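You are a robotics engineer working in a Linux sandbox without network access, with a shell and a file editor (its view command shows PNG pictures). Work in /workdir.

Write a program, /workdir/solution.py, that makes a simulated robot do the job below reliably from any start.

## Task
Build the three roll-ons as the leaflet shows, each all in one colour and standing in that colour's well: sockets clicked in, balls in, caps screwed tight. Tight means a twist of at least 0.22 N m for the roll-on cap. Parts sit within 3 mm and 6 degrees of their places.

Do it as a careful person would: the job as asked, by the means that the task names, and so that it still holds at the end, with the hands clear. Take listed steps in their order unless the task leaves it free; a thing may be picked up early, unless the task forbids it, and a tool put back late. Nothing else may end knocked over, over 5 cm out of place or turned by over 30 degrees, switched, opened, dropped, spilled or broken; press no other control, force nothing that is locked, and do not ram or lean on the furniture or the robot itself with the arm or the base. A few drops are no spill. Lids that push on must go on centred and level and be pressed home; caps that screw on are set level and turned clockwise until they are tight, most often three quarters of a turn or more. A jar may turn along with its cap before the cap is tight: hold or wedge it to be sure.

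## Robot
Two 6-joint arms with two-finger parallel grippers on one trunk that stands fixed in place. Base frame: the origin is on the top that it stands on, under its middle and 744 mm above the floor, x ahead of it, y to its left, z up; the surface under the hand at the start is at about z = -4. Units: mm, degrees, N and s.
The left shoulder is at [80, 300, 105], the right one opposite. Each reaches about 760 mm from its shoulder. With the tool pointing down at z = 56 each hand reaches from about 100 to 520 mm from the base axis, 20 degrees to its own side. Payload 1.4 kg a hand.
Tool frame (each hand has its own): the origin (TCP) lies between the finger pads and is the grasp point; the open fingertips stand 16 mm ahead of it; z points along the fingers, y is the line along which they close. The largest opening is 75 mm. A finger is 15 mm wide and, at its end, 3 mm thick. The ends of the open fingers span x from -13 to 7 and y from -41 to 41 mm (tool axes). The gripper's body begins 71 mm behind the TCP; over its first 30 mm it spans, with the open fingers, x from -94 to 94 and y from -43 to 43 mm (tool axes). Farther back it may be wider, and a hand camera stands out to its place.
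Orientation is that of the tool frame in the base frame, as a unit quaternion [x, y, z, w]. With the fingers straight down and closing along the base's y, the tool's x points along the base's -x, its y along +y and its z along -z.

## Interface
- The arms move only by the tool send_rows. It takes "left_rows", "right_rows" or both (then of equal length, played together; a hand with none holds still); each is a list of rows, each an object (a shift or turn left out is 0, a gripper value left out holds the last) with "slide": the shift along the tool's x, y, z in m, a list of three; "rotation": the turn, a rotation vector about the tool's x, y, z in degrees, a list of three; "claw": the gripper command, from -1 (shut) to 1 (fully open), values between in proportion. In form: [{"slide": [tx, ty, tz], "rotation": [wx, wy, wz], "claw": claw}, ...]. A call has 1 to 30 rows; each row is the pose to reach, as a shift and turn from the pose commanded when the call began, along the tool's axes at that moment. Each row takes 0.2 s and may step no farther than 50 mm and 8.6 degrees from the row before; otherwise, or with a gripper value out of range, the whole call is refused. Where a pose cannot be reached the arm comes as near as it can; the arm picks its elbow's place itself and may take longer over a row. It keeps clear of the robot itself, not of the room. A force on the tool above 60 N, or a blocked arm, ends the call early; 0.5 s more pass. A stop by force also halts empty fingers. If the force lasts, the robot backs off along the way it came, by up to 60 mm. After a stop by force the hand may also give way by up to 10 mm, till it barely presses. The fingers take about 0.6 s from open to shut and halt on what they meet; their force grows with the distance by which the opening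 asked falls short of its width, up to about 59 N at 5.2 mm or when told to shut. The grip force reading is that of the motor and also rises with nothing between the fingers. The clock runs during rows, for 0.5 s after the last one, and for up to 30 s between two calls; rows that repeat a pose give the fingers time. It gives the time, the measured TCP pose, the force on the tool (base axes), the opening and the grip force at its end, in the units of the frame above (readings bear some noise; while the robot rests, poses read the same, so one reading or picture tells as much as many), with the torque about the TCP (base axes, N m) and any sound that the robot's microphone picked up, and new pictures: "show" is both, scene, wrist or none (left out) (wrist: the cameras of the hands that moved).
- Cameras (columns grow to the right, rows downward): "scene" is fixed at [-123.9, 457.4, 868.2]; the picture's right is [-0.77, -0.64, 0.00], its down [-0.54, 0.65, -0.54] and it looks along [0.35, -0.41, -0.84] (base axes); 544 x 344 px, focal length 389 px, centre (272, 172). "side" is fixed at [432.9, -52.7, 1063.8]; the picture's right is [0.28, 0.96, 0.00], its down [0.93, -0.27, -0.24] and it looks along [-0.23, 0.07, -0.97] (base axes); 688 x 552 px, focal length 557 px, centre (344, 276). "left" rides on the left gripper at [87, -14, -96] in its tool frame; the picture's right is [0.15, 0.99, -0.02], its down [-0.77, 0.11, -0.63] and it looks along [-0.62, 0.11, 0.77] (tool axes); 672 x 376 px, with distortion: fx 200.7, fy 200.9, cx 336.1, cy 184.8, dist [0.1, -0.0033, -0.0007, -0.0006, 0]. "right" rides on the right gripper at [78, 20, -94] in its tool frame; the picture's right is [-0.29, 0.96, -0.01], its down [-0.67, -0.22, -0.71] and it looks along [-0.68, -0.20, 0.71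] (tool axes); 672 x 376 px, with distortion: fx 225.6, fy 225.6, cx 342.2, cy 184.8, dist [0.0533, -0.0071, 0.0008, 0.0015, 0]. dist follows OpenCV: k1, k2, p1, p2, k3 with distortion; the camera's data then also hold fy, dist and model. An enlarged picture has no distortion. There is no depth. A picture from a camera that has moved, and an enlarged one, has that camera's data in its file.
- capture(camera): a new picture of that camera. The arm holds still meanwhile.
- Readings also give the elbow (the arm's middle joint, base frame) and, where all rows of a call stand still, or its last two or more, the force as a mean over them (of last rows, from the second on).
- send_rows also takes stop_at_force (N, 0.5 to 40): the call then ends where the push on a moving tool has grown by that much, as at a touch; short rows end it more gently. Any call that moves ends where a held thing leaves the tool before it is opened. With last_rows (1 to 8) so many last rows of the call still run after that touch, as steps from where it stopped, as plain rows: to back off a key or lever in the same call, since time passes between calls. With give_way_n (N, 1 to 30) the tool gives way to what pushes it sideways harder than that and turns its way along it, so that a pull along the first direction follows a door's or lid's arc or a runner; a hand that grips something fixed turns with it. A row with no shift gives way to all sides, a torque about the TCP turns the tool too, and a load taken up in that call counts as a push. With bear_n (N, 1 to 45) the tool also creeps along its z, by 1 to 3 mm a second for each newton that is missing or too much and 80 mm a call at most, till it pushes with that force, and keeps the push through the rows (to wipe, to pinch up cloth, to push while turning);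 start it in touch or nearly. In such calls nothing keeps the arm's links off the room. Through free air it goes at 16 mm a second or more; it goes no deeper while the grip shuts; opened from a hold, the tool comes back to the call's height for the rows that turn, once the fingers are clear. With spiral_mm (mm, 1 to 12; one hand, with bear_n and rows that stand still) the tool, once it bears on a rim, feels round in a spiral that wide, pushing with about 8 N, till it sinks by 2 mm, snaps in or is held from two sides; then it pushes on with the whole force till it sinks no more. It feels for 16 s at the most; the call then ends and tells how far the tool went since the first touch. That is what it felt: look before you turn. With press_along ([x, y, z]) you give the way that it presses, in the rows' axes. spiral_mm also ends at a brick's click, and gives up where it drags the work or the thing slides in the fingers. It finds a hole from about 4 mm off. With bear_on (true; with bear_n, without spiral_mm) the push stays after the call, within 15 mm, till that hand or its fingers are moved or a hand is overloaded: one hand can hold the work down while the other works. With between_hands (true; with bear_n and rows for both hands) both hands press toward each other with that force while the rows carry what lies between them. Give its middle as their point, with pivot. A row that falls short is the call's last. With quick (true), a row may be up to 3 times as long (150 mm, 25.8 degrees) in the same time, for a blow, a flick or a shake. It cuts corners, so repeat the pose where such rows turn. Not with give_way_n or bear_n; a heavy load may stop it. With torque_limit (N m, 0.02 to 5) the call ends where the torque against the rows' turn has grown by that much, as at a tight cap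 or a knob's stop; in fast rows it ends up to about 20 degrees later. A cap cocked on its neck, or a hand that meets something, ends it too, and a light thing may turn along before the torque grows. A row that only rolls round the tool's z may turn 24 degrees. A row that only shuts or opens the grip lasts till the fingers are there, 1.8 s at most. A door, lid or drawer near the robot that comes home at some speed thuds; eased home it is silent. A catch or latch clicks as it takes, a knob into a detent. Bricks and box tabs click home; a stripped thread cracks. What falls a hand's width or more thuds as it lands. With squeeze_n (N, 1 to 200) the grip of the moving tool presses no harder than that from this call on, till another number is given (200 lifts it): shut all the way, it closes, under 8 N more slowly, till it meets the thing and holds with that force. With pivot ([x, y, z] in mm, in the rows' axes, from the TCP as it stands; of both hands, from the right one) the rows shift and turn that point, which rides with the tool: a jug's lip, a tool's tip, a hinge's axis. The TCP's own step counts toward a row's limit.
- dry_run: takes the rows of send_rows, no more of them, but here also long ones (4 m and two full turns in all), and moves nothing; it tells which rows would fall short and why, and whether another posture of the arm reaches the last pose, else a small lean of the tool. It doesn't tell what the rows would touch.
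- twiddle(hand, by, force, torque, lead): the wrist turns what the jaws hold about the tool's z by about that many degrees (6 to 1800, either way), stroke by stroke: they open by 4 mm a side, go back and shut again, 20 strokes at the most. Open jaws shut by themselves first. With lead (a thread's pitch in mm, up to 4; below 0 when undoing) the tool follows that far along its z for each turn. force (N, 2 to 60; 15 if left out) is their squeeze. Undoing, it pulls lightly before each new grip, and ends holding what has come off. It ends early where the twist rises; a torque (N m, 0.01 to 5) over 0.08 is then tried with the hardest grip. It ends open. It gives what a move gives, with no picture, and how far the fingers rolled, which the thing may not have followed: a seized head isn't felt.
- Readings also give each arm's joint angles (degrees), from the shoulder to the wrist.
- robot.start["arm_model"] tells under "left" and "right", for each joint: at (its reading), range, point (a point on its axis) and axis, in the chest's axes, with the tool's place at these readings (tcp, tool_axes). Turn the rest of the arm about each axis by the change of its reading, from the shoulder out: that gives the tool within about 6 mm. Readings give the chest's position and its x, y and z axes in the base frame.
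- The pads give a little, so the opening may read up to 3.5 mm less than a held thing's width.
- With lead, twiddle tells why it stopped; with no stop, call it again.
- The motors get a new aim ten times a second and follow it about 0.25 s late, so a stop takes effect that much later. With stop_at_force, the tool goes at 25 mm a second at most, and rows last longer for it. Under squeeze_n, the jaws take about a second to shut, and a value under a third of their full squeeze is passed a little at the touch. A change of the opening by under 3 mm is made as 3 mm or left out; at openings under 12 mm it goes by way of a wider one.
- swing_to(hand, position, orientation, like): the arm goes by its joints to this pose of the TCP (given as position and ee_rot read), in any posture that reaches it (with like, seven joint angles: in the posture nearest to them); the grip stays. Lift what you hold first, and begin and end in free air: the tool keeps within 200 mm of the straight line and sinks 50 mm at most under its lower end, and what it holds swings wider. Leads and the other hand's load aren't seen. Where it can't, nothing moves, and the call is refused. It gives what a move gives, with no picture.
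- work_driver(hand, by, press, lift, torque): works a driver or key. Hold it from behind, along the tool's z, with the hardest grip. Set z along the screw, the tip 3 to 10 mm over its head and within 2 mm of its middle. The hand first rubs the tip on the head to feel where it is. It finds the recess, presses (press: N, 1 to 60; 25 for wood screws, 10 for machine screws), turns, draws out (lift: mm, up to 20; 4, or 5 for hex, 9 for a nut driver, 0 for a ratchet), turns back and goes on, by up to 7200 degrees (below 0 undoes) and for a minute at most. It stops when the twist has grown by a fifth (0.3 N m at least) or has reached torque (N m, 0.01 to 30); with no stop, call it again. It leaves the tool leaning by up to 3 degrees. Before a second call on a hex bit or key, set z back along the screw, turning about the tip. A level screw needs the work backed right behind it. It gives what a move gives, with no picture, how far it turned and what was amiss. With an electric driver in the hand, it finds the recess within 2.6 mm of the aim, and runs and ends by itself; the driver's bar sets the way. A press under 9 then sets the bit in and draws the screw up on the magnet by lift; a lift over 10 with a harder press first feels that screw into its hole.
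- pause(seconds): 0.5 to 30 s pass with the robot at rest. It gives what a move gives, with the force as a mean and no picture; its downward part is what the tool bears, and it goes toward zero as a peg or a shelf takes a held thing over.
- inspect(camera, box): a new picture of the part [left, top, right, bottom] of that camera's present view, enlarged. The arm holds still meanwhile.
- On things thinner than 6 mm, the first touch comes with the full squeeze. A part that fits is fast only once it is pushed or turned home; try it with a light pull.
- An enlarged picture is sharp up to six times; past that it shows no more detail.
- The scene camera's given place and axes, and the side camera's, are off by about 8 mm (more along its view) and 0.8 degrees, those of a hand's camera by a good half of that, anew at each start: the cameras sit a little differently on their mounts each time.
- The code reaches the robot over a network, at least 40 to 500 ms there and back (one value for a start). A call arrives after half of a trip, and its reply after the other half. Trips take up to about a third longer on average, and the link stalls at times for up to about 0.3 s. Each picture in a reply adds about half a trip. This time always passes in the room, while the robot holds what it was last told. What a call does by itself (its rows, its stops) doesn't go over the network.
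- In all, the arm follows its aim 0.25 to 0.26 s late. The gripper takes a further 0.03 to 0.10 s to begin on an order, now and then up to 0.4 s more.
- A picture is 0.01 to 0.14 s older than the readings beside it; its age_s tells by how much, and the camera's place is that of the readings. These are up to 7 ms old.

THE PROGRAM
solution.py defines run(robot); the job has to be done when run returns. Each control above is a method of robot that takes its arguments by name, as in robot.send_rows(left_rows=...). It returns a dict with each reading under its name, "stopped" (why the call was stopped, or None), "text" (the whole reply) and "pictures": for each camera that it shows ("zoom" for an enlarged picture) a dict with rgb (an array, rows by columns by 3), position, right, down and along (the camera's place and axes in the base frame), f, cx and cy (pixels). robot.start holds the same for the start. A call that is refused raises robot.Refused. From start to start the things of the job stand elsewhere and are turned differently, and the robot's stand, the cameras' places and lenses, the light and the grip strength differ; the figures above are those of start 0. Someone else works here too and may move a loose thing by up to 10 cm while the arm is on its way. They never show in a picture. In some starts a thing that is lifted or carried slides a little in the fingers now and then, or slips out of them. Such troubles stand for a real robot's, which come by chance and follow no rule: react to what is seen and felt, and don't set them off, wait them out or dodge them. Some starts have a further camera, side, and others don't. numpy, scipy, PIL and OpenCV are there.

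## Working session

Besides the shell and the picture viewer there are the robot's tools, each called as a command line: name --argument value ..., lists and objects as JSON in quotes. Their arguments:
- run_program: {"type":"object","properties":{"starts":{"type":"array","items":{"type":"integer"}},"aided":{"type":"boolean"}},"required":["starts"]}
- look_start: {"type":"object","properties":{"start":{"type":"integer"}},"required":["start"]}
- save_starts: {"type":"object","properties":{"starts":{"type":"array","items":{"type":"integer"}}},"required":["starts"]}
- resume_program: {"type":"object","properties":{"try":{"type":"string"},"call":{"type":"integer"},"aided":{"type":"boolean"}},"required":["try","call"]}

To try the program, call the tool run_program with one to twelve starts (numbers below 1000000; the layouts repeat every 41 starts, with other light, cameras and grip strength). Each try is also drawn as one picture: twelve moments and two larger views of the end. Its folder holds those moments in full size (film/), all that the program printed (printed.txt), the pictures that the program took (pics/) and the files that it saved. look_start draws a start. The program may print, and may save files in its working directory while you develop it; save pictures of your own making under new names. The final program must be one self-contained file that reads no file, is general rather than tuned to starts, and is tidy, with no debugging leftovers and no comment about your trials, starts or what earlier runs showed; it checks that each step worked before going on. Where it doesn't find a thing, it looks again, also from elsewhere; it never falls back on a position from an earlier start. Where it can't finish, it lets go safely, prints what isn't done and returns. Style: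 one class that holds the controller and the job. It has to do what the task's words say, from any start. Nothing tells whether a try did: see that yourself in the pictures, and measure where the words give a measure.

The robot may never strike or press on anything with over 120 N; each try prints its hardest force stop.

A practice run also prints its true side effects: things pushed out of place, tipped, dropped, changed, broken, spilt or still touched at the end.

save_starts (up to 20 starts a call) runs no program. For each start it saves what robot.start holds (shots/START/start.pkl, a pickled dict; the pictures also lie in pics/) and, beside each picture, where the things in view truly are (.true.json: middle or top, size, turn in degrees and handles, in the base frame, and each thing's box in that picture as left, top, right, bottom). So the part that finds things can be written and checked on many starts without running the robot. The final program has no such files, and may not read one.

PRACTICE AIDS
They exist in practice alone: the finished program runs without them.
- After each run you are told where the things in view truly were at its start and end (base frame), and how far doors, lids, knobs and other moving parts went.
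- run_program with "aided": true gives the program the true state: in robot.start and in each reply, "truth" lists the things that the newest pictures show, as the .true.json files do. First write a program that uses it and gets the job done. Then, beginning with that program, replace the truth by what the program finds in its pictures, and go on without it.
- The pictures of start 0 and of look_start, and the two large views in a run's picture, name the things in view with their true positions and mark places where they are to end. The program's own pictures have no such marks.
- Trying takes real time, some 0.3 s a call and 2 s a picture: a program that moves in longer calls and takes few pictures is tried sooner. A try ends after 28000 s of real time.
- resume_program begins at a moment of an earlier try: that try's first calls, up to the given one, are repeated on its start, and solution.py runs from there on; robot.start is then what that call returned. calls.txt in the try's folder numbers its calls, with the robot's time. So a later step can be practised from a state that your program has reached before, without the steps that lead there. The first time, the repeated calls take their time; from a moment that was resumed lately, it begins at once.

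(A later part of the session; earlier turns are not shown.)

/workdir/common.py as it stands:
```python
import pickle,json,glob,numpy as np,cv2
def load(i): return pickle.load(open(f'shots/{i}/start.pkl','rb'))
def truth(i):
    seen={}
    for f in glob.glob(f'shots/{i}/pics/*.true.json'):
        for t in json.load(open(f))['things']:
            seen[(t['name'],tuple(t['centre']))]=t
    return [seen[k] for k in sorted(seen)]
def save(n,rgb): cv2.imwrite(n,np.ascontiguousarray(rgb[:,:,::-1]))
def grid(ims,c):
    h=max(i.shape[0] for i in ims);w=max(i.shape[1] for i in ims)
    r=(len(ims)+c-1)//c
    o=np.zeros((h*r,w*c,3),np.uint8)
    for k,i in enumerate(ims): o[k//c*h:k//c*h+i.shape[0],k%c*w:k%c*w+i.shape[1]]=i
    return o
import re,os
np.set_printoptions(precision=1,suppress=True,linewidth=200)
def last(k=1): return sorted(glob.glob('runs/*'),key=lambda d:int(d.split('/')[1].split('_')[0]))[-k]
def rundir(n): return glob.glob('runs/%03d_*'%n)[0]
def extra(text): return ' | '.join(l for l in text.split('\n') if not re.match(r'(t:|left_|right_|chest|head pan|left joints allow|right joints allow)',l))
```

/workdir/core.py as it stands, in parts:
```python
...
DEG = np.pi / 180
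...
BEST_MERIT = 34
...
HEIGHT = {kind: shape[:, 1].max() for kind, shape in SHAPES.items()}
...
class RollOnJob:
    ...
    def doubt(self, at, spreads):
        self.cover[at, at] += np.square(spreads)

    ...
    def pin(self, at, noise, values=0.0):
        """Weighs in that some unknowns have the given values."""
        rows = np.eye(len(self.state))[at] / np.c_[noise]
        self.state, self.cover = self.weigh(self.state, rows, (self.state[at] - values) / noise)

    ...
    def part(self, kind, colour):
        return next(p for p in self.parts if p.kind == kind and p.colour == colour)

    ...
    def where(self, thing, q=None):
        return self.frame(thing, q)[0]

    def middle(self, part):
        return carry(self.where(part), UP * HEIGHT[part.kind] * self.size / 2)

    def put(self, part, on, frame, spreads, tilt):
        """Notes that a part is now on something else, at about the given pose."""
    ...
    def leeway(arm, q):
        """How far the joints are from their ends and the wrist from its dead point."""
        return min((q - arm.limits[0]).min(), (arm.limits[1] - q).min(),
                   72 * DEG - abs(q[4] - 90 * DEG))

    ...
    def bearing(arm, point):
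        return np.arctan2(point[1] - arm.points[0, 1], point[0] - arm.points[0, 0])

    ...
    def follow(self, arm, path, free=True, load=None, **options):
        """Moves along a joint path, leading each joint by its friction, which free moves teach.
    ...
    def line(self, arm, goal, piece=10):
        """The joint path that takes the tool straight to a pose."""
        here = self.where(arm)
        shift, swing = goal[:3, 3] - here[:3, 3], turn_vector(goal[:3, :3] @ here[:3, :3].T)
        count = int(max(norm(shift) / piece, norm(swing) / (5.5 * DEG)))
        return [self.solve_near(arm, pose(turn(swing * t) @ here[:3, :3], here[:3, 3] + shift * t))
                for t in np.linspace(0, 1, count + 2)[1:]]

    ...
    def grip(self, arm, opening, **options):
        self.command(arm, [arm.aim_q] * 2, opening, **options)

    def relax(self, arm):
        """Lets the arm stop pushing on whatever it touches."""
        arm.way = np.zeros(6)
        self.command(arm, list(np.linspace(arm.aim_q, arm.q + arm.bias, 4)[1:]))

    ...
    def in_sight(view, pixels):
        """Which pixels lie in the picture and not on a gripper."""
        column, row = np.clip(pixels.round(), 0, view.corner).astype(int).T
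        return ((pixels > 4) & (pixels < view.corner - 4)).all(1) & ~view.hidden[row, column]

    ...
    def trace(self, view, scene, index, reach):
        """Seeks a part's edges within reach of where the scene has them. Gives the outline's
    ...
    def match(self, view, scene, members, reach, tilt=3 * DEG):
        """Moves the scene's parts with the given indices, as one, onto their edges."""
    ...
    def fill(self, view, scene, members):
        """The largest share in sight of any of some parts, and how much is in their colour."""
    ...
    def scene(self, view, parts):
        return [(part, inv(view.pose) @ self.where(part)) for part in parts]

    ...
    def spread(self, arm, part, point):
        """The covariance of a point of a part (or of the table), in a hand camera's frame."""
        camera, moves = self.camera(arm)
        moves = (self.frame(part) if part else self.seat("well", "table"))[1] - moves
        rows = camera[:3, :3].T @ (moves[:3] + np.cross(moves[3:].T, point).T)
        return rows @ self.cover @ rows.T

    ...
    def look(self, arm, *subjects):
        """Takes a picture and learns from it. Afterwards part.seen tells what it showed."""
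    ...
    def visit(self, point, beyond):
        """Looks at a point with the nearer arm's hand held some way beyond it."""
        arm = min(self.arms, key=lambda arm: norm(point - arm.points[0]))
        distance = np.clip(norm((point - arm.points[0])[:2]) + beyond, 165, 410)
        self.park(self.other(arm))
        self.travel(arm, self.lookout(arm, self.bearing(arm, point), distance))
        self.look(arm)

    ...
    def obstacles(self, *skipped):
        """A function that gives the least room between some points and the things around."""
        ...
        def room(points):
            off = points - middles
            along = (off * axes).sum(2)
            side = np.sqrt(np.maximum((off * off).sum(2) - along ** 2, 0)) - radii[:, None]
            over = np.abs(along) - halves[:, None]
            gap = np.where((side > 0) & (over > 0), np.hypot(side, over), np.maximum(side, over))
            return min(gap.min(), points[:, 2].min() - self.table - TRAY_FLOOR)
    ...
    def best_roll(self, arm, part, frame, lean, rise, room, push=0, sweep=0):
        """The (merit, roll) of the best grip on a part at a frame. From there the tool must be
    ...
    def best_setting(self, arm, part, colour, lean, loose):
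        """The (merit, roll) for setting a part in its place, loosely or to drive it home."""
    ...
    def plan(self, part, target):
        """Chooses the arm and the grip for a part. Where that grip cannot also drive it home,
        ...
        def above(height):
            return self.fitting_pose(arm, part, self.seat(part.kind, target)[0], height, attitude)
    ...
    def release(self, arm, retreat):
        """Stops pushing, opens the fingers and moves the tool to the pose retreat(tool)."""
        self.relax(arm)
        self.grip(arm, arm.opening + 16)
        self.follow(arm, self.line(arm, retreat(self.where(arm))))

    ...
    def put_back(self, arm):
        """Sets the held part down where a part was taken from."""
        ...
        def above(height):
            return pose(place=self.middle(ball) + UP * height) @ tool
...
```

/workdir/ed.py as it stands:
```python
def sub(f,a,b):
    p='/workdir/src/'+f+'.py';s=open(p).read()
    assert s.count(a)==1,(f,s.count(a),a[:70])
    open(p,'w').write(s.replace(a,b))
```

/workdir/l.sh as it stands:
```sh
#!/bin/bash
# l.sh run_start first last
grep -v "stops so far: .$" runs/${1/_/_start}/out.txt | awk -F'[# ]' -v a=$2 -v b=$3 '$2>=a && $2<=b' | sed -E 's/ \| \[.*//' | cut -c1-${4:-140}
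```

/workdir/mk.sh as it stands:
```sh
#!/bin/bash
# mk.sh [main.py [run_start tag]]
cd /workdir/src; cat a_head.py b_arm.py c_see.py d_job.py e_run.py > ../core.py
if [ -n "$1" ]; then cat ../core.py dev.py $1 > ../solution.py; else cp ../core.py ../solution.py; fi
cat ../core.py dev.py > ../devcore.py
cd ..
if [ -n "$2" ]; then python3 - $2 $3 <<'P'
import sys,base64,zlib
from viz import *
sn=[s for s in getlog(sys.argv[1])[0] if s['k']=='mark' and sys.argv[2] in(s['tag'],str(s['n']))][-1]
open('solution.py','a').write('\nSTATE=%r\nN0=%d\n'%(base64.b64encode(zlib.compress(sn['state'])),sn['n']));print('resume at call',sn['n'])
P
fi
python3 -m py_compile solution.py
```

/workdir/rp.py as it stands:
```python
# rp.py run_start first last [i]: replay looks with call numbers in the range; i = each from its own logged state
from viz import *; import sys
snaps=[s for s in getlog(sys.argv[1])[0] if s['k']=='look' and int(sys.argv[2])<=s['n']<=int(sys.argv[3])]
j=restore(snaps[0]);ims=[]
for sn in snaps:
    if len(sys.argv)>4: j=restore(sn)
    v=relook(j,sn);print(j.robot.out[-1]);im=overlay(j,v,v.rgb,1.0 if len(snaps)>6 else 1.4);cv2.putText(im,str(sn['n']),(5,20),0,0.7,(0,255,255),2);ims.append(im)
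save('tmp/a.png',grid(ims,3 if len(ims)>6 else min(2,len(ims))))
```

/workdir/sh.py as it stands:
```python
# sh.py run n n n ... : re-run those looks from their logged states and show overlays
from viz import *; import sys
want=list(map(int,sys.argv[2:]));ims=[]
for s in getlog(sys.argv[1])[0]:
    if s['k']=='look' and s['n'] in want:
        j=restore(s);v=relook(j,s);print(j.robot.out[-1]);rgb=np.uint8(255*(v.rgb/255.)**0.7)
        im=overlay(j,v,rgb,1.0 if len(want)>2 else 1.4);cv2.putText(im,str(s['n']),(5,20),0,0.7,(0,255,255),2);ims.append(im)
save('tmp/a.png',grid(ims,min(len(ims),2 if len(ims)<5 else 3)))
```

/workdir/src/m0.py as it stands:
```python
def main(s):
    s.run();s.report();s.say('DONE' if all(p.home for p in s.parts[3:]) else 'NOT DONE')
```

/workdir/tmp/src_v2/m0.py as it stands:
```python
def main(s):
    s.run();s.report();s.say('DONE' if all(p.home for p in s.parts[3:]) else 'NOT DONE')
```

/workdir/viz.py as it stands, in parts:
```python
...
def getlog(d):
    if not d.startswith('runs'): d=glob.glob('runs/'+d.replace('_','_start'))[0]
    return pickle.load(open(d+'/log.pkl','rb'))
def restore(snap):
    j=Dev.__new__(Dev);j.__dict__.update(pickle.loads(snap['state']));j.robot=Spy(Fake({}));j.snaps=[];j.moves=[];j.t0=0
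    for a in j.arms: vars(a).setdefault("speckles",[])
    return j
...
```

View /workdir/tmp/a.png

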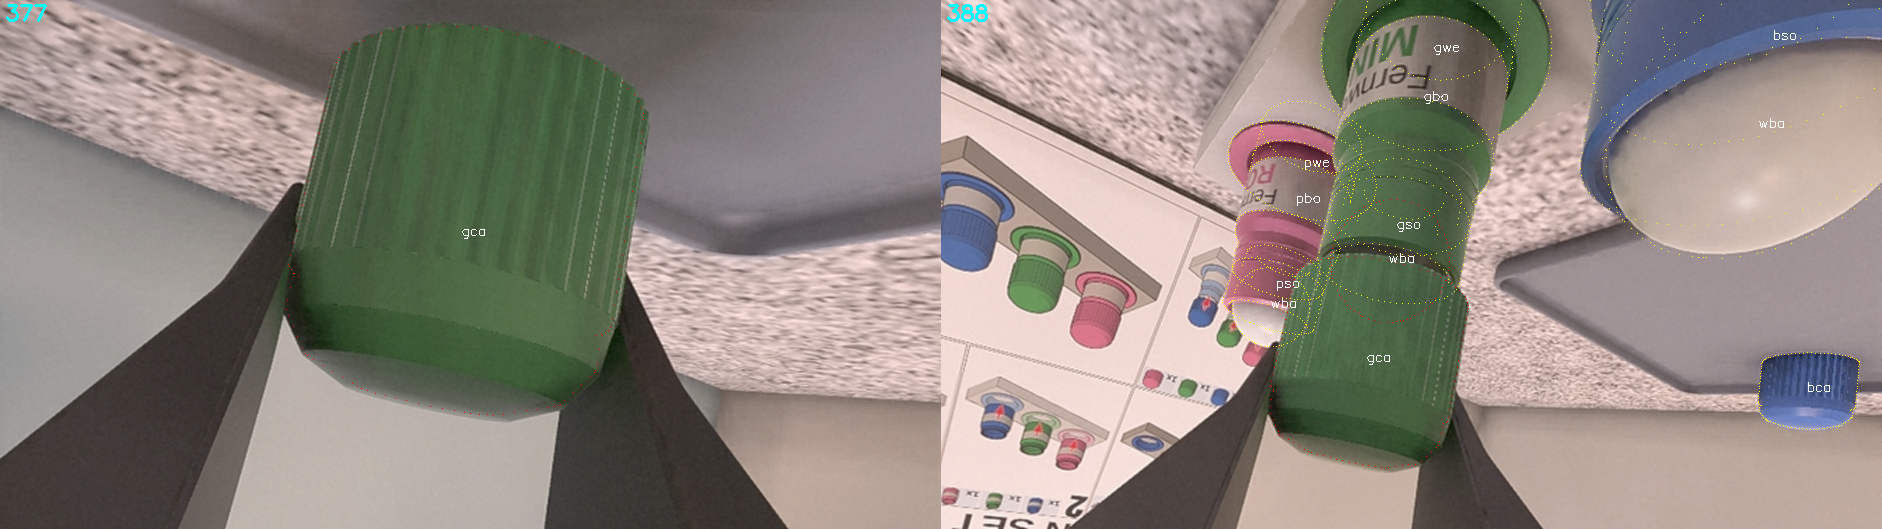

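```bash
cd /workdir && export OMP_NUM_THREADS=1 && python3 - <<'E'
from viz import *
snaps,moves=getlog('022_29')
j=restore([s for s in snaps if s['k']=='mark' and s['n']==364][0]);np.set_printoptions(precision=2)
print([a.wall for a in j.arms]);p=j.part('cap','green');room=j.obstacles(p);print(j.middle(p))
for a in j.arms:
  for lean in range(0,49,8):
    print(a.name,lean,*['%.0f@%.0f'%(m,r/DEG) for m,r in(j.best_roll(a,p,j.where(p),lean*DEG,30,room),j.best_setting(a,p,'green',lean*DEG,False),j.best_setting(a,p,'green',lean*DEG,True))])
E
./l.sh 022_29 0 364 | grep plan
```

```text
[array([ -0.11,   0.99,   0.  , 774.12]), array([  0.1 ,  -1.  ,   0.  , 420.09])]
[ 419.9  -183.99   24.72]
left 0 -inf@105 32@45 34@0
left 8 -inf@105 33@30 34@0
left 16 -inf@105 33@30 34@0
left 24 -inf@105 33@30 34@0
left 32 -inf@105 32@45 34@0
left 40 31@0 32@45 34@0
left 48 32@0 30@45 34@0
right 0 30@-15 -inf@105 -inf@105
right 8 31@0 -inf@105 -inf@105
right 16 31@0 -inf@105 -inf@105
right 24 31@0 -inf@105 -inf@105
right 32 31@0 -inf@105 -inf@105
right 40 31@0 -inf@105 -inf@105
right 48 32@0 17@30 32@30
#40 75.8 plan pbo left 61.9 [0. 0.] lean 0 
#65 107.3 plan gbo left 60.5 [ 0. 30.] lean 0 
#85 136.9 plan bbo left 51.5 [ 16. -15.] lean 16 
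#115 176.2 plan pso left 62.5 [0. 0.] lean 0 
#142 213.6 plan gso left 60.2 [0. 0.] lean 0 
#162 244.3 plan bso left 57.4 [ 0. 45.] lean 0 
#188 279.4 plan wba left 54.9 [15. 0.] lean 0 
#306 428.1 plan wba left 60.4 [0. 0.] lean 0 
#338 476.8 plan wba right 49.5 [0. 0.] lean 40 
#364 519.4 plan gca left 32.2 [40. 0.] lean 40 
```

View /workdir/runs/022_start29/film/08_310s.png

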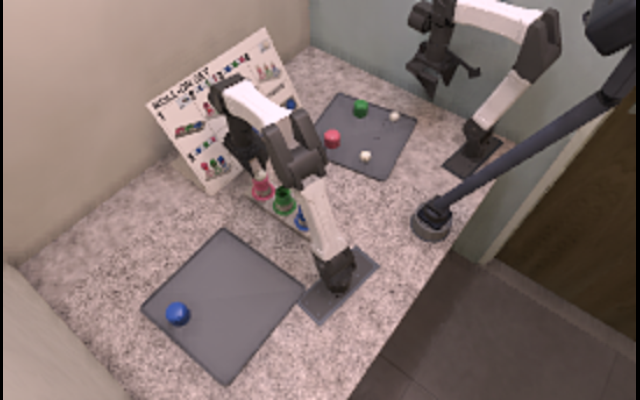

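```bash
cd /workdir && python3 - <<'E'
from ed import sub
sub('a_head','''def first_hit(''','''def is_crisp(kind, heights, eye, pixel):
    """Which points of an outline show as a sharp change of colour. From afar a bottle's lettering
    blurs into the band below it, and from the side a cap's top mirrors the room."""
    if kind == "bottle" and pixel > 0.5:
        return heights != 26
    if kind == "cap" and eye[2] - HEIGHT["cap"] < 0.55 * np.hypot(eye[0], eye[1]):
        return heights < 43
    return np.ones(len(heights), bool)


def first_hit(''')
sub('c_see','''        keep = (points[:, 2] > 0.45 * norm(points, axis=1)) & self.in_sight(view, pixels)
''','''        keep = (points[:, 2] > 0.45 * norm(points, axis=1)) & self.in_sight(view, pixels)
        keep &= is_crisp(part.kind, own[:, 2], eye / self.size, pixel)
''')
sub('c_see','''            spread = self.spread(arm, root, self.middle(root))
            reach = np.clip(2 * np.sqrt(np.trace(spread)), 8 if root.on in self.arms else 5, 25)
            fit = self.match(view, scene, members, reach, (10 if root.on in self.arms else 3) * DEG)
            if fit.quality > 0.55 and fit.due > 20 and self.fill(view, fit.scene, members)[1] > 0.8:
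''','''            fit = self.track(arm, view, scene, members)
            if fit:
''')
sub('c_see','''    def has_moved(self''','''    def track(self, arm, view, scene, members):
        """The match, if any is good, of some parts near where they are thought to be. It is
        sought farther off only where that gives a clearly better one."""
        root, best, least = scene[members[0]][0], None, 0.55
        near = np.clip(2 * np.sqrt(np.trace(self.spread(arm, root, self.middle(root)))), 2.5, 25)
        for reach in [near] + [10] * int(near < 7):
            if least < 0.9:
                fit = self.match(view, scene, members, reach, (3 + 7 * (root.on in self.arms)) * DEG)
                if fit.quality > least and fit.due > 20 and self.fill(view, fit.scene, members)[1] > 0.8:
                    best, least = fit, fit.quality + 0.2
        return best

    def has_moved(self''')
sub('c_see','''            self.doubt(part.at[:2 if part.on == "table" else 3], far)''','''            self.doubt(part.at[:3], (far, far, 0.3 * far if part.on == "table" else far))''')
sub('c_see','''        error = abs(self.state[at] - floor)
        noise = 0.4 if error ** 2 < 9 * (self.cover[at, at] + 0.16) else 2 * error
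        self.pin(part.at[2:5], [noise, 0.2 * DEG, 0.2 * DEG], (floor, 0, 0))''','''        error = abs(self.state[at] - floor)
        if error ** 2 > 9 * (self.cover[at, at] + 0.16):
            self.doubt(part.at[:3], error)
        self.pin(part.at[2:5], [max(0.4, error / 4), 0.2 * DEG, 0.2 * DEG], (floor, 0, 0))''')
sub('d_job','''    def visit(self, point, beyond):''','''    def visit(self, point, beyond, *subjects):''')
sub('d_job','''self.bearing(arm, point), distance))
        self.look(arm)''','''self.bearing(arm, point), distance))
        self.look(arm, *subjects)''')
sub('d_job','''self.visit(self.middle(part), beyond)''','''self.visit(self.middle(part), beyond, part)''')
sub('d_job','''            if gap > 0 and self.leeway(arm, aim) > DEG:''','''            if gap > 0 and self.leeway(arm, aim) > DEG and low[1] > -25 * DEG:''')
sub('d_job','''            merit -= 15 * (arm.side * self.middle(part)[1] < -160)
            if merit + 2 * BEST_MERIT > best.merit:
                merit += self.best_setting(arm, part, target.colour, lean, loose)[0]
''','''            merit -= 15 * (arm.side * self.middle(part)[1] < -160)
            merit -= 45 * max(lean - 24 * DEG, 0) * (len(ways) > 1 and not loose)
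            if merit + 2 * BEST_MERIT < best.merit:
                continue
            setting, last_roll = self.best_setting(arm, part, target.colour, lean, loose)
            merit += setting
''')
sub('d_job','''lean=lean, loose=loose, target=target)''','''lean=lean, roll=last_roll, loose=loose, target=target)''')
sub('d_job','''        if merit == -np.inf:
            self.put_back(arm)
            raise RuntimeError("its place is out of reach in this grip")
        attitude = self.attitude(arm, expected, handle.plan.lean, roll)
''','''        attitude = self.attitude(arm, expected, handle.plan.lean,
                                 roll if merit > -np.inf else handle.plan.roll)
        if merit == -np.inf and (above(0) @ inv(self.where(arm)) @ self.where(part))[2, 2] < 0.998 \\
                and part.kind != "ball":
            self.put_back(arm)
            raise RuntimeError("its place is out of reach in this grip")
''')
sub('d_job','''        self.put(part, arm, frame, (1.5, 1.5, 1.5), 3)
        if part.threaded:''','''        self.put(part, arm, frame, (1.5, 0.6, 1.5), 3)
        if part.threaded:''')
sub('c_see','''            self.doubt(part.at, (far, 0.3, far, 0.5 * DEG, min(far, 4) * 2 * DEG, 0.5 * DEG))''','''            self.doubt(part.at, (far, 0.15 * far, far, 0.5 * DEG, min(far, 4) * 2 * DEG, 0.5 * DEG))''')
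sub('d_job','''        self.grip(arm, 22 * self.size, squeeze_n=200)
        for forces in ((8, 17, 26), (12, 26, 36, 45)):
''','''        for forces in ((8, 17, 26), (12, 26, 36, 45)):
            self.grip(arm, 22 * self.size, squeeze_n=200)
''')
sub('d_job','''            self.relax(arm)
            self.follow(arm, self.line(arm, above(18)))
''','''            self.release(arm, lambda _: above(18))
''')
E
./mk.sh m0.py; export OMP_NUM_THREADS=1; python3 sh.py 022_1 8 40 42 44 109 | cut -c1-80;python3 sh.py 022_26 425 427 432| cut -c1-80; python3 sh.py 022_29 377 379 388| cut -c1-100; python3 sh.py 022_2 255 257| cut -c1-100;python3 sh.py 022_22 441 443 448 463| cut -c1-100
```

```text
#8 0 look l f205 pwe(28) gwe(27) pbo(30) gbo+ bbo+ pso(19) | [-0. -0.1 -0.1] s0.
#40 0 look l f205 pbo(4) gbo(7) bbo(6) pso(5) gso(6) | [ 0.1 0.3 -0.1] s0.851 0.
#42 0 look l f205 pbo gbo+ bbo pso gso | [-0.2 0.5 -0. ] s0.863 0.4s
#44 0 look l f205 bbo | [0. 0.5 1. ] s0.864 0.3s
#109 0 look l f205 gbo(17) bbo | [0.1 0.4 0.4] s0.869 0.3s
#425 0 look r f614 gca(3) bca gap1.63 | [-0. -0.3 -0.3] s0.879 0.2s
#427 0 look r f370 gwe gbo gso wba gca(3) gap1.44 | [ 1.5 0.3 -0.6] s0.879 0.3s
#432 0 look r f372 gwe gbo gso gca(4) UNSEEN wba gap1.81 | [ 0.8 1. -0.7] s0.880
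#377 0 look l f602 gca gap0.47 | [0. 0. 0.] s0.972 0.2s
#379 0 look l f329 pwe gwe pbo gbo pso gso wba gca UNSEEN wba gap0.45 | [-0.7 -0.1 0.6] s0.972 0.4s
#388 0 look l f331 pwe gwe bwe pbo gbo bbo pso gso bso wba wba gca bca UNSEEN wba gap0.35 | [-0.2 -0
#255 0 look r f684 wba wba gap1.63 | [ 0.2 -0.1 0.2] s1.015 0.2s
#257 0 look r f469 pwe gwe pbo gbo pso gso wba bca gap0.33 | [-0.8 -0.1 0.1] s1.015 0.4s
#441 0 look r f692 wba gap2.01 | [0. 0. 0.] s0.937 0.2s
#443 0 look r f342 gwe bwe gbo bbo gso bso wba wba gap0.27 | [-0.4 -0.7 0.2] s0.937 0.4s
#448 0 look r f342 gwe bwe gbo bbo gso bso wba wba(5) gap0.93 | [-0.6 -0.3 0.3] s0.937 0.3s
#463 0 look r f343 gwe bwe gbo bbo gso bso wba wba gap0.18 | [-0. 0.5 -0.7] s0.936 0.3s
```

```bash
cd /workdir && export OMP_NUM_THREADS=1; python3 rp.py 022_1 0 56 | sed -E 's/ \| \[.*\]//' | cut -c1-100
```

```text
#6 0 look l f205 pwe+ gwe+ pbo+ gbo+ pso+ gso+ s0.931 1.2s
#8 0 look l f205 pwe(28) gwe(29) pbo(31) gbo(29) bbo+ pso(19) s0.873 1.2s
#10 0 look l f205 gwe(3) pbo(3) bso+ s0.872 1.1s
#12 0 look l f205 pwe(2) gwe(2) bwe+ pbo s0.870 0.8s
#14 0 look l f205 pwe gwe bwe(5) pbo pso(4) gso(13) bso(12) s0.873 0.7s
#16 0 look l f205 pwe(3) gwe(4) pbo(2) gbo(4) bbo(4) pso(2) gso(4) bso(2) s0.866 0.7s
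#18 0 look l f205 pwe gwe bwe pbo s0.866 0.6s
#21 0 look r f199 wba+ wba+ wba+ pca+ s0.866 0.6s
#23 0 look r f199 wba(23) wba(29) wba(8) pca(7) bca+ s0.859 0.5s
#25 0 look r f199 gwe(5) wba(9) wba(9) wba(9) pca(8) gca+ bca(10) s0.859 0.4s
#27 0 look r f199 pwe(4) bwe(4) wba wba(3) wba(3) pca(3) gca(4) bca(4) s0.861 0.4s
#29 0 look r f199 pwe wba wba pca gca bca s0.862 0.3s
#31 0 look r f199 wba wba wba pca gca bca s0.863 0.3s
#33 0 look r f199 bwe wba wba pca gca bca s0.864 0.4s
#36 0 look l f205 gbo pso gso bso s0.864 0.2s
#38 0 look l f205 pbo gbo(10) bbo s0.862 0.2s
#40 0 look l f205 pbo gbo(3) bbo pso gso s0.862 0.3s
#42 0 look l f205 pbo gbo(3) bbo pso gso s0.860 0.2s
#44 0 look l f205 gbo bbo s0.860 0.1s
#46 0 look l f205 pwe bwe pbo gbo bbo pso gso bso s0.860 0.4s
#48 0 look l f205 pwe gwe bwe pbo gbo bbo pso gso bso s0.860 0.3s
#50 0 look l f205 pwe gwe pbo gbo bbo s0.859 0.2s
#52 0 look l f205 pbo gbo bbo s0.858 0.2s
#54 0 look l f205 pbo gbo bbo pso gso s0.859 0.2s
#56 0 look l f205 pwe gwe bwe pbo s0.859 0.6s
```

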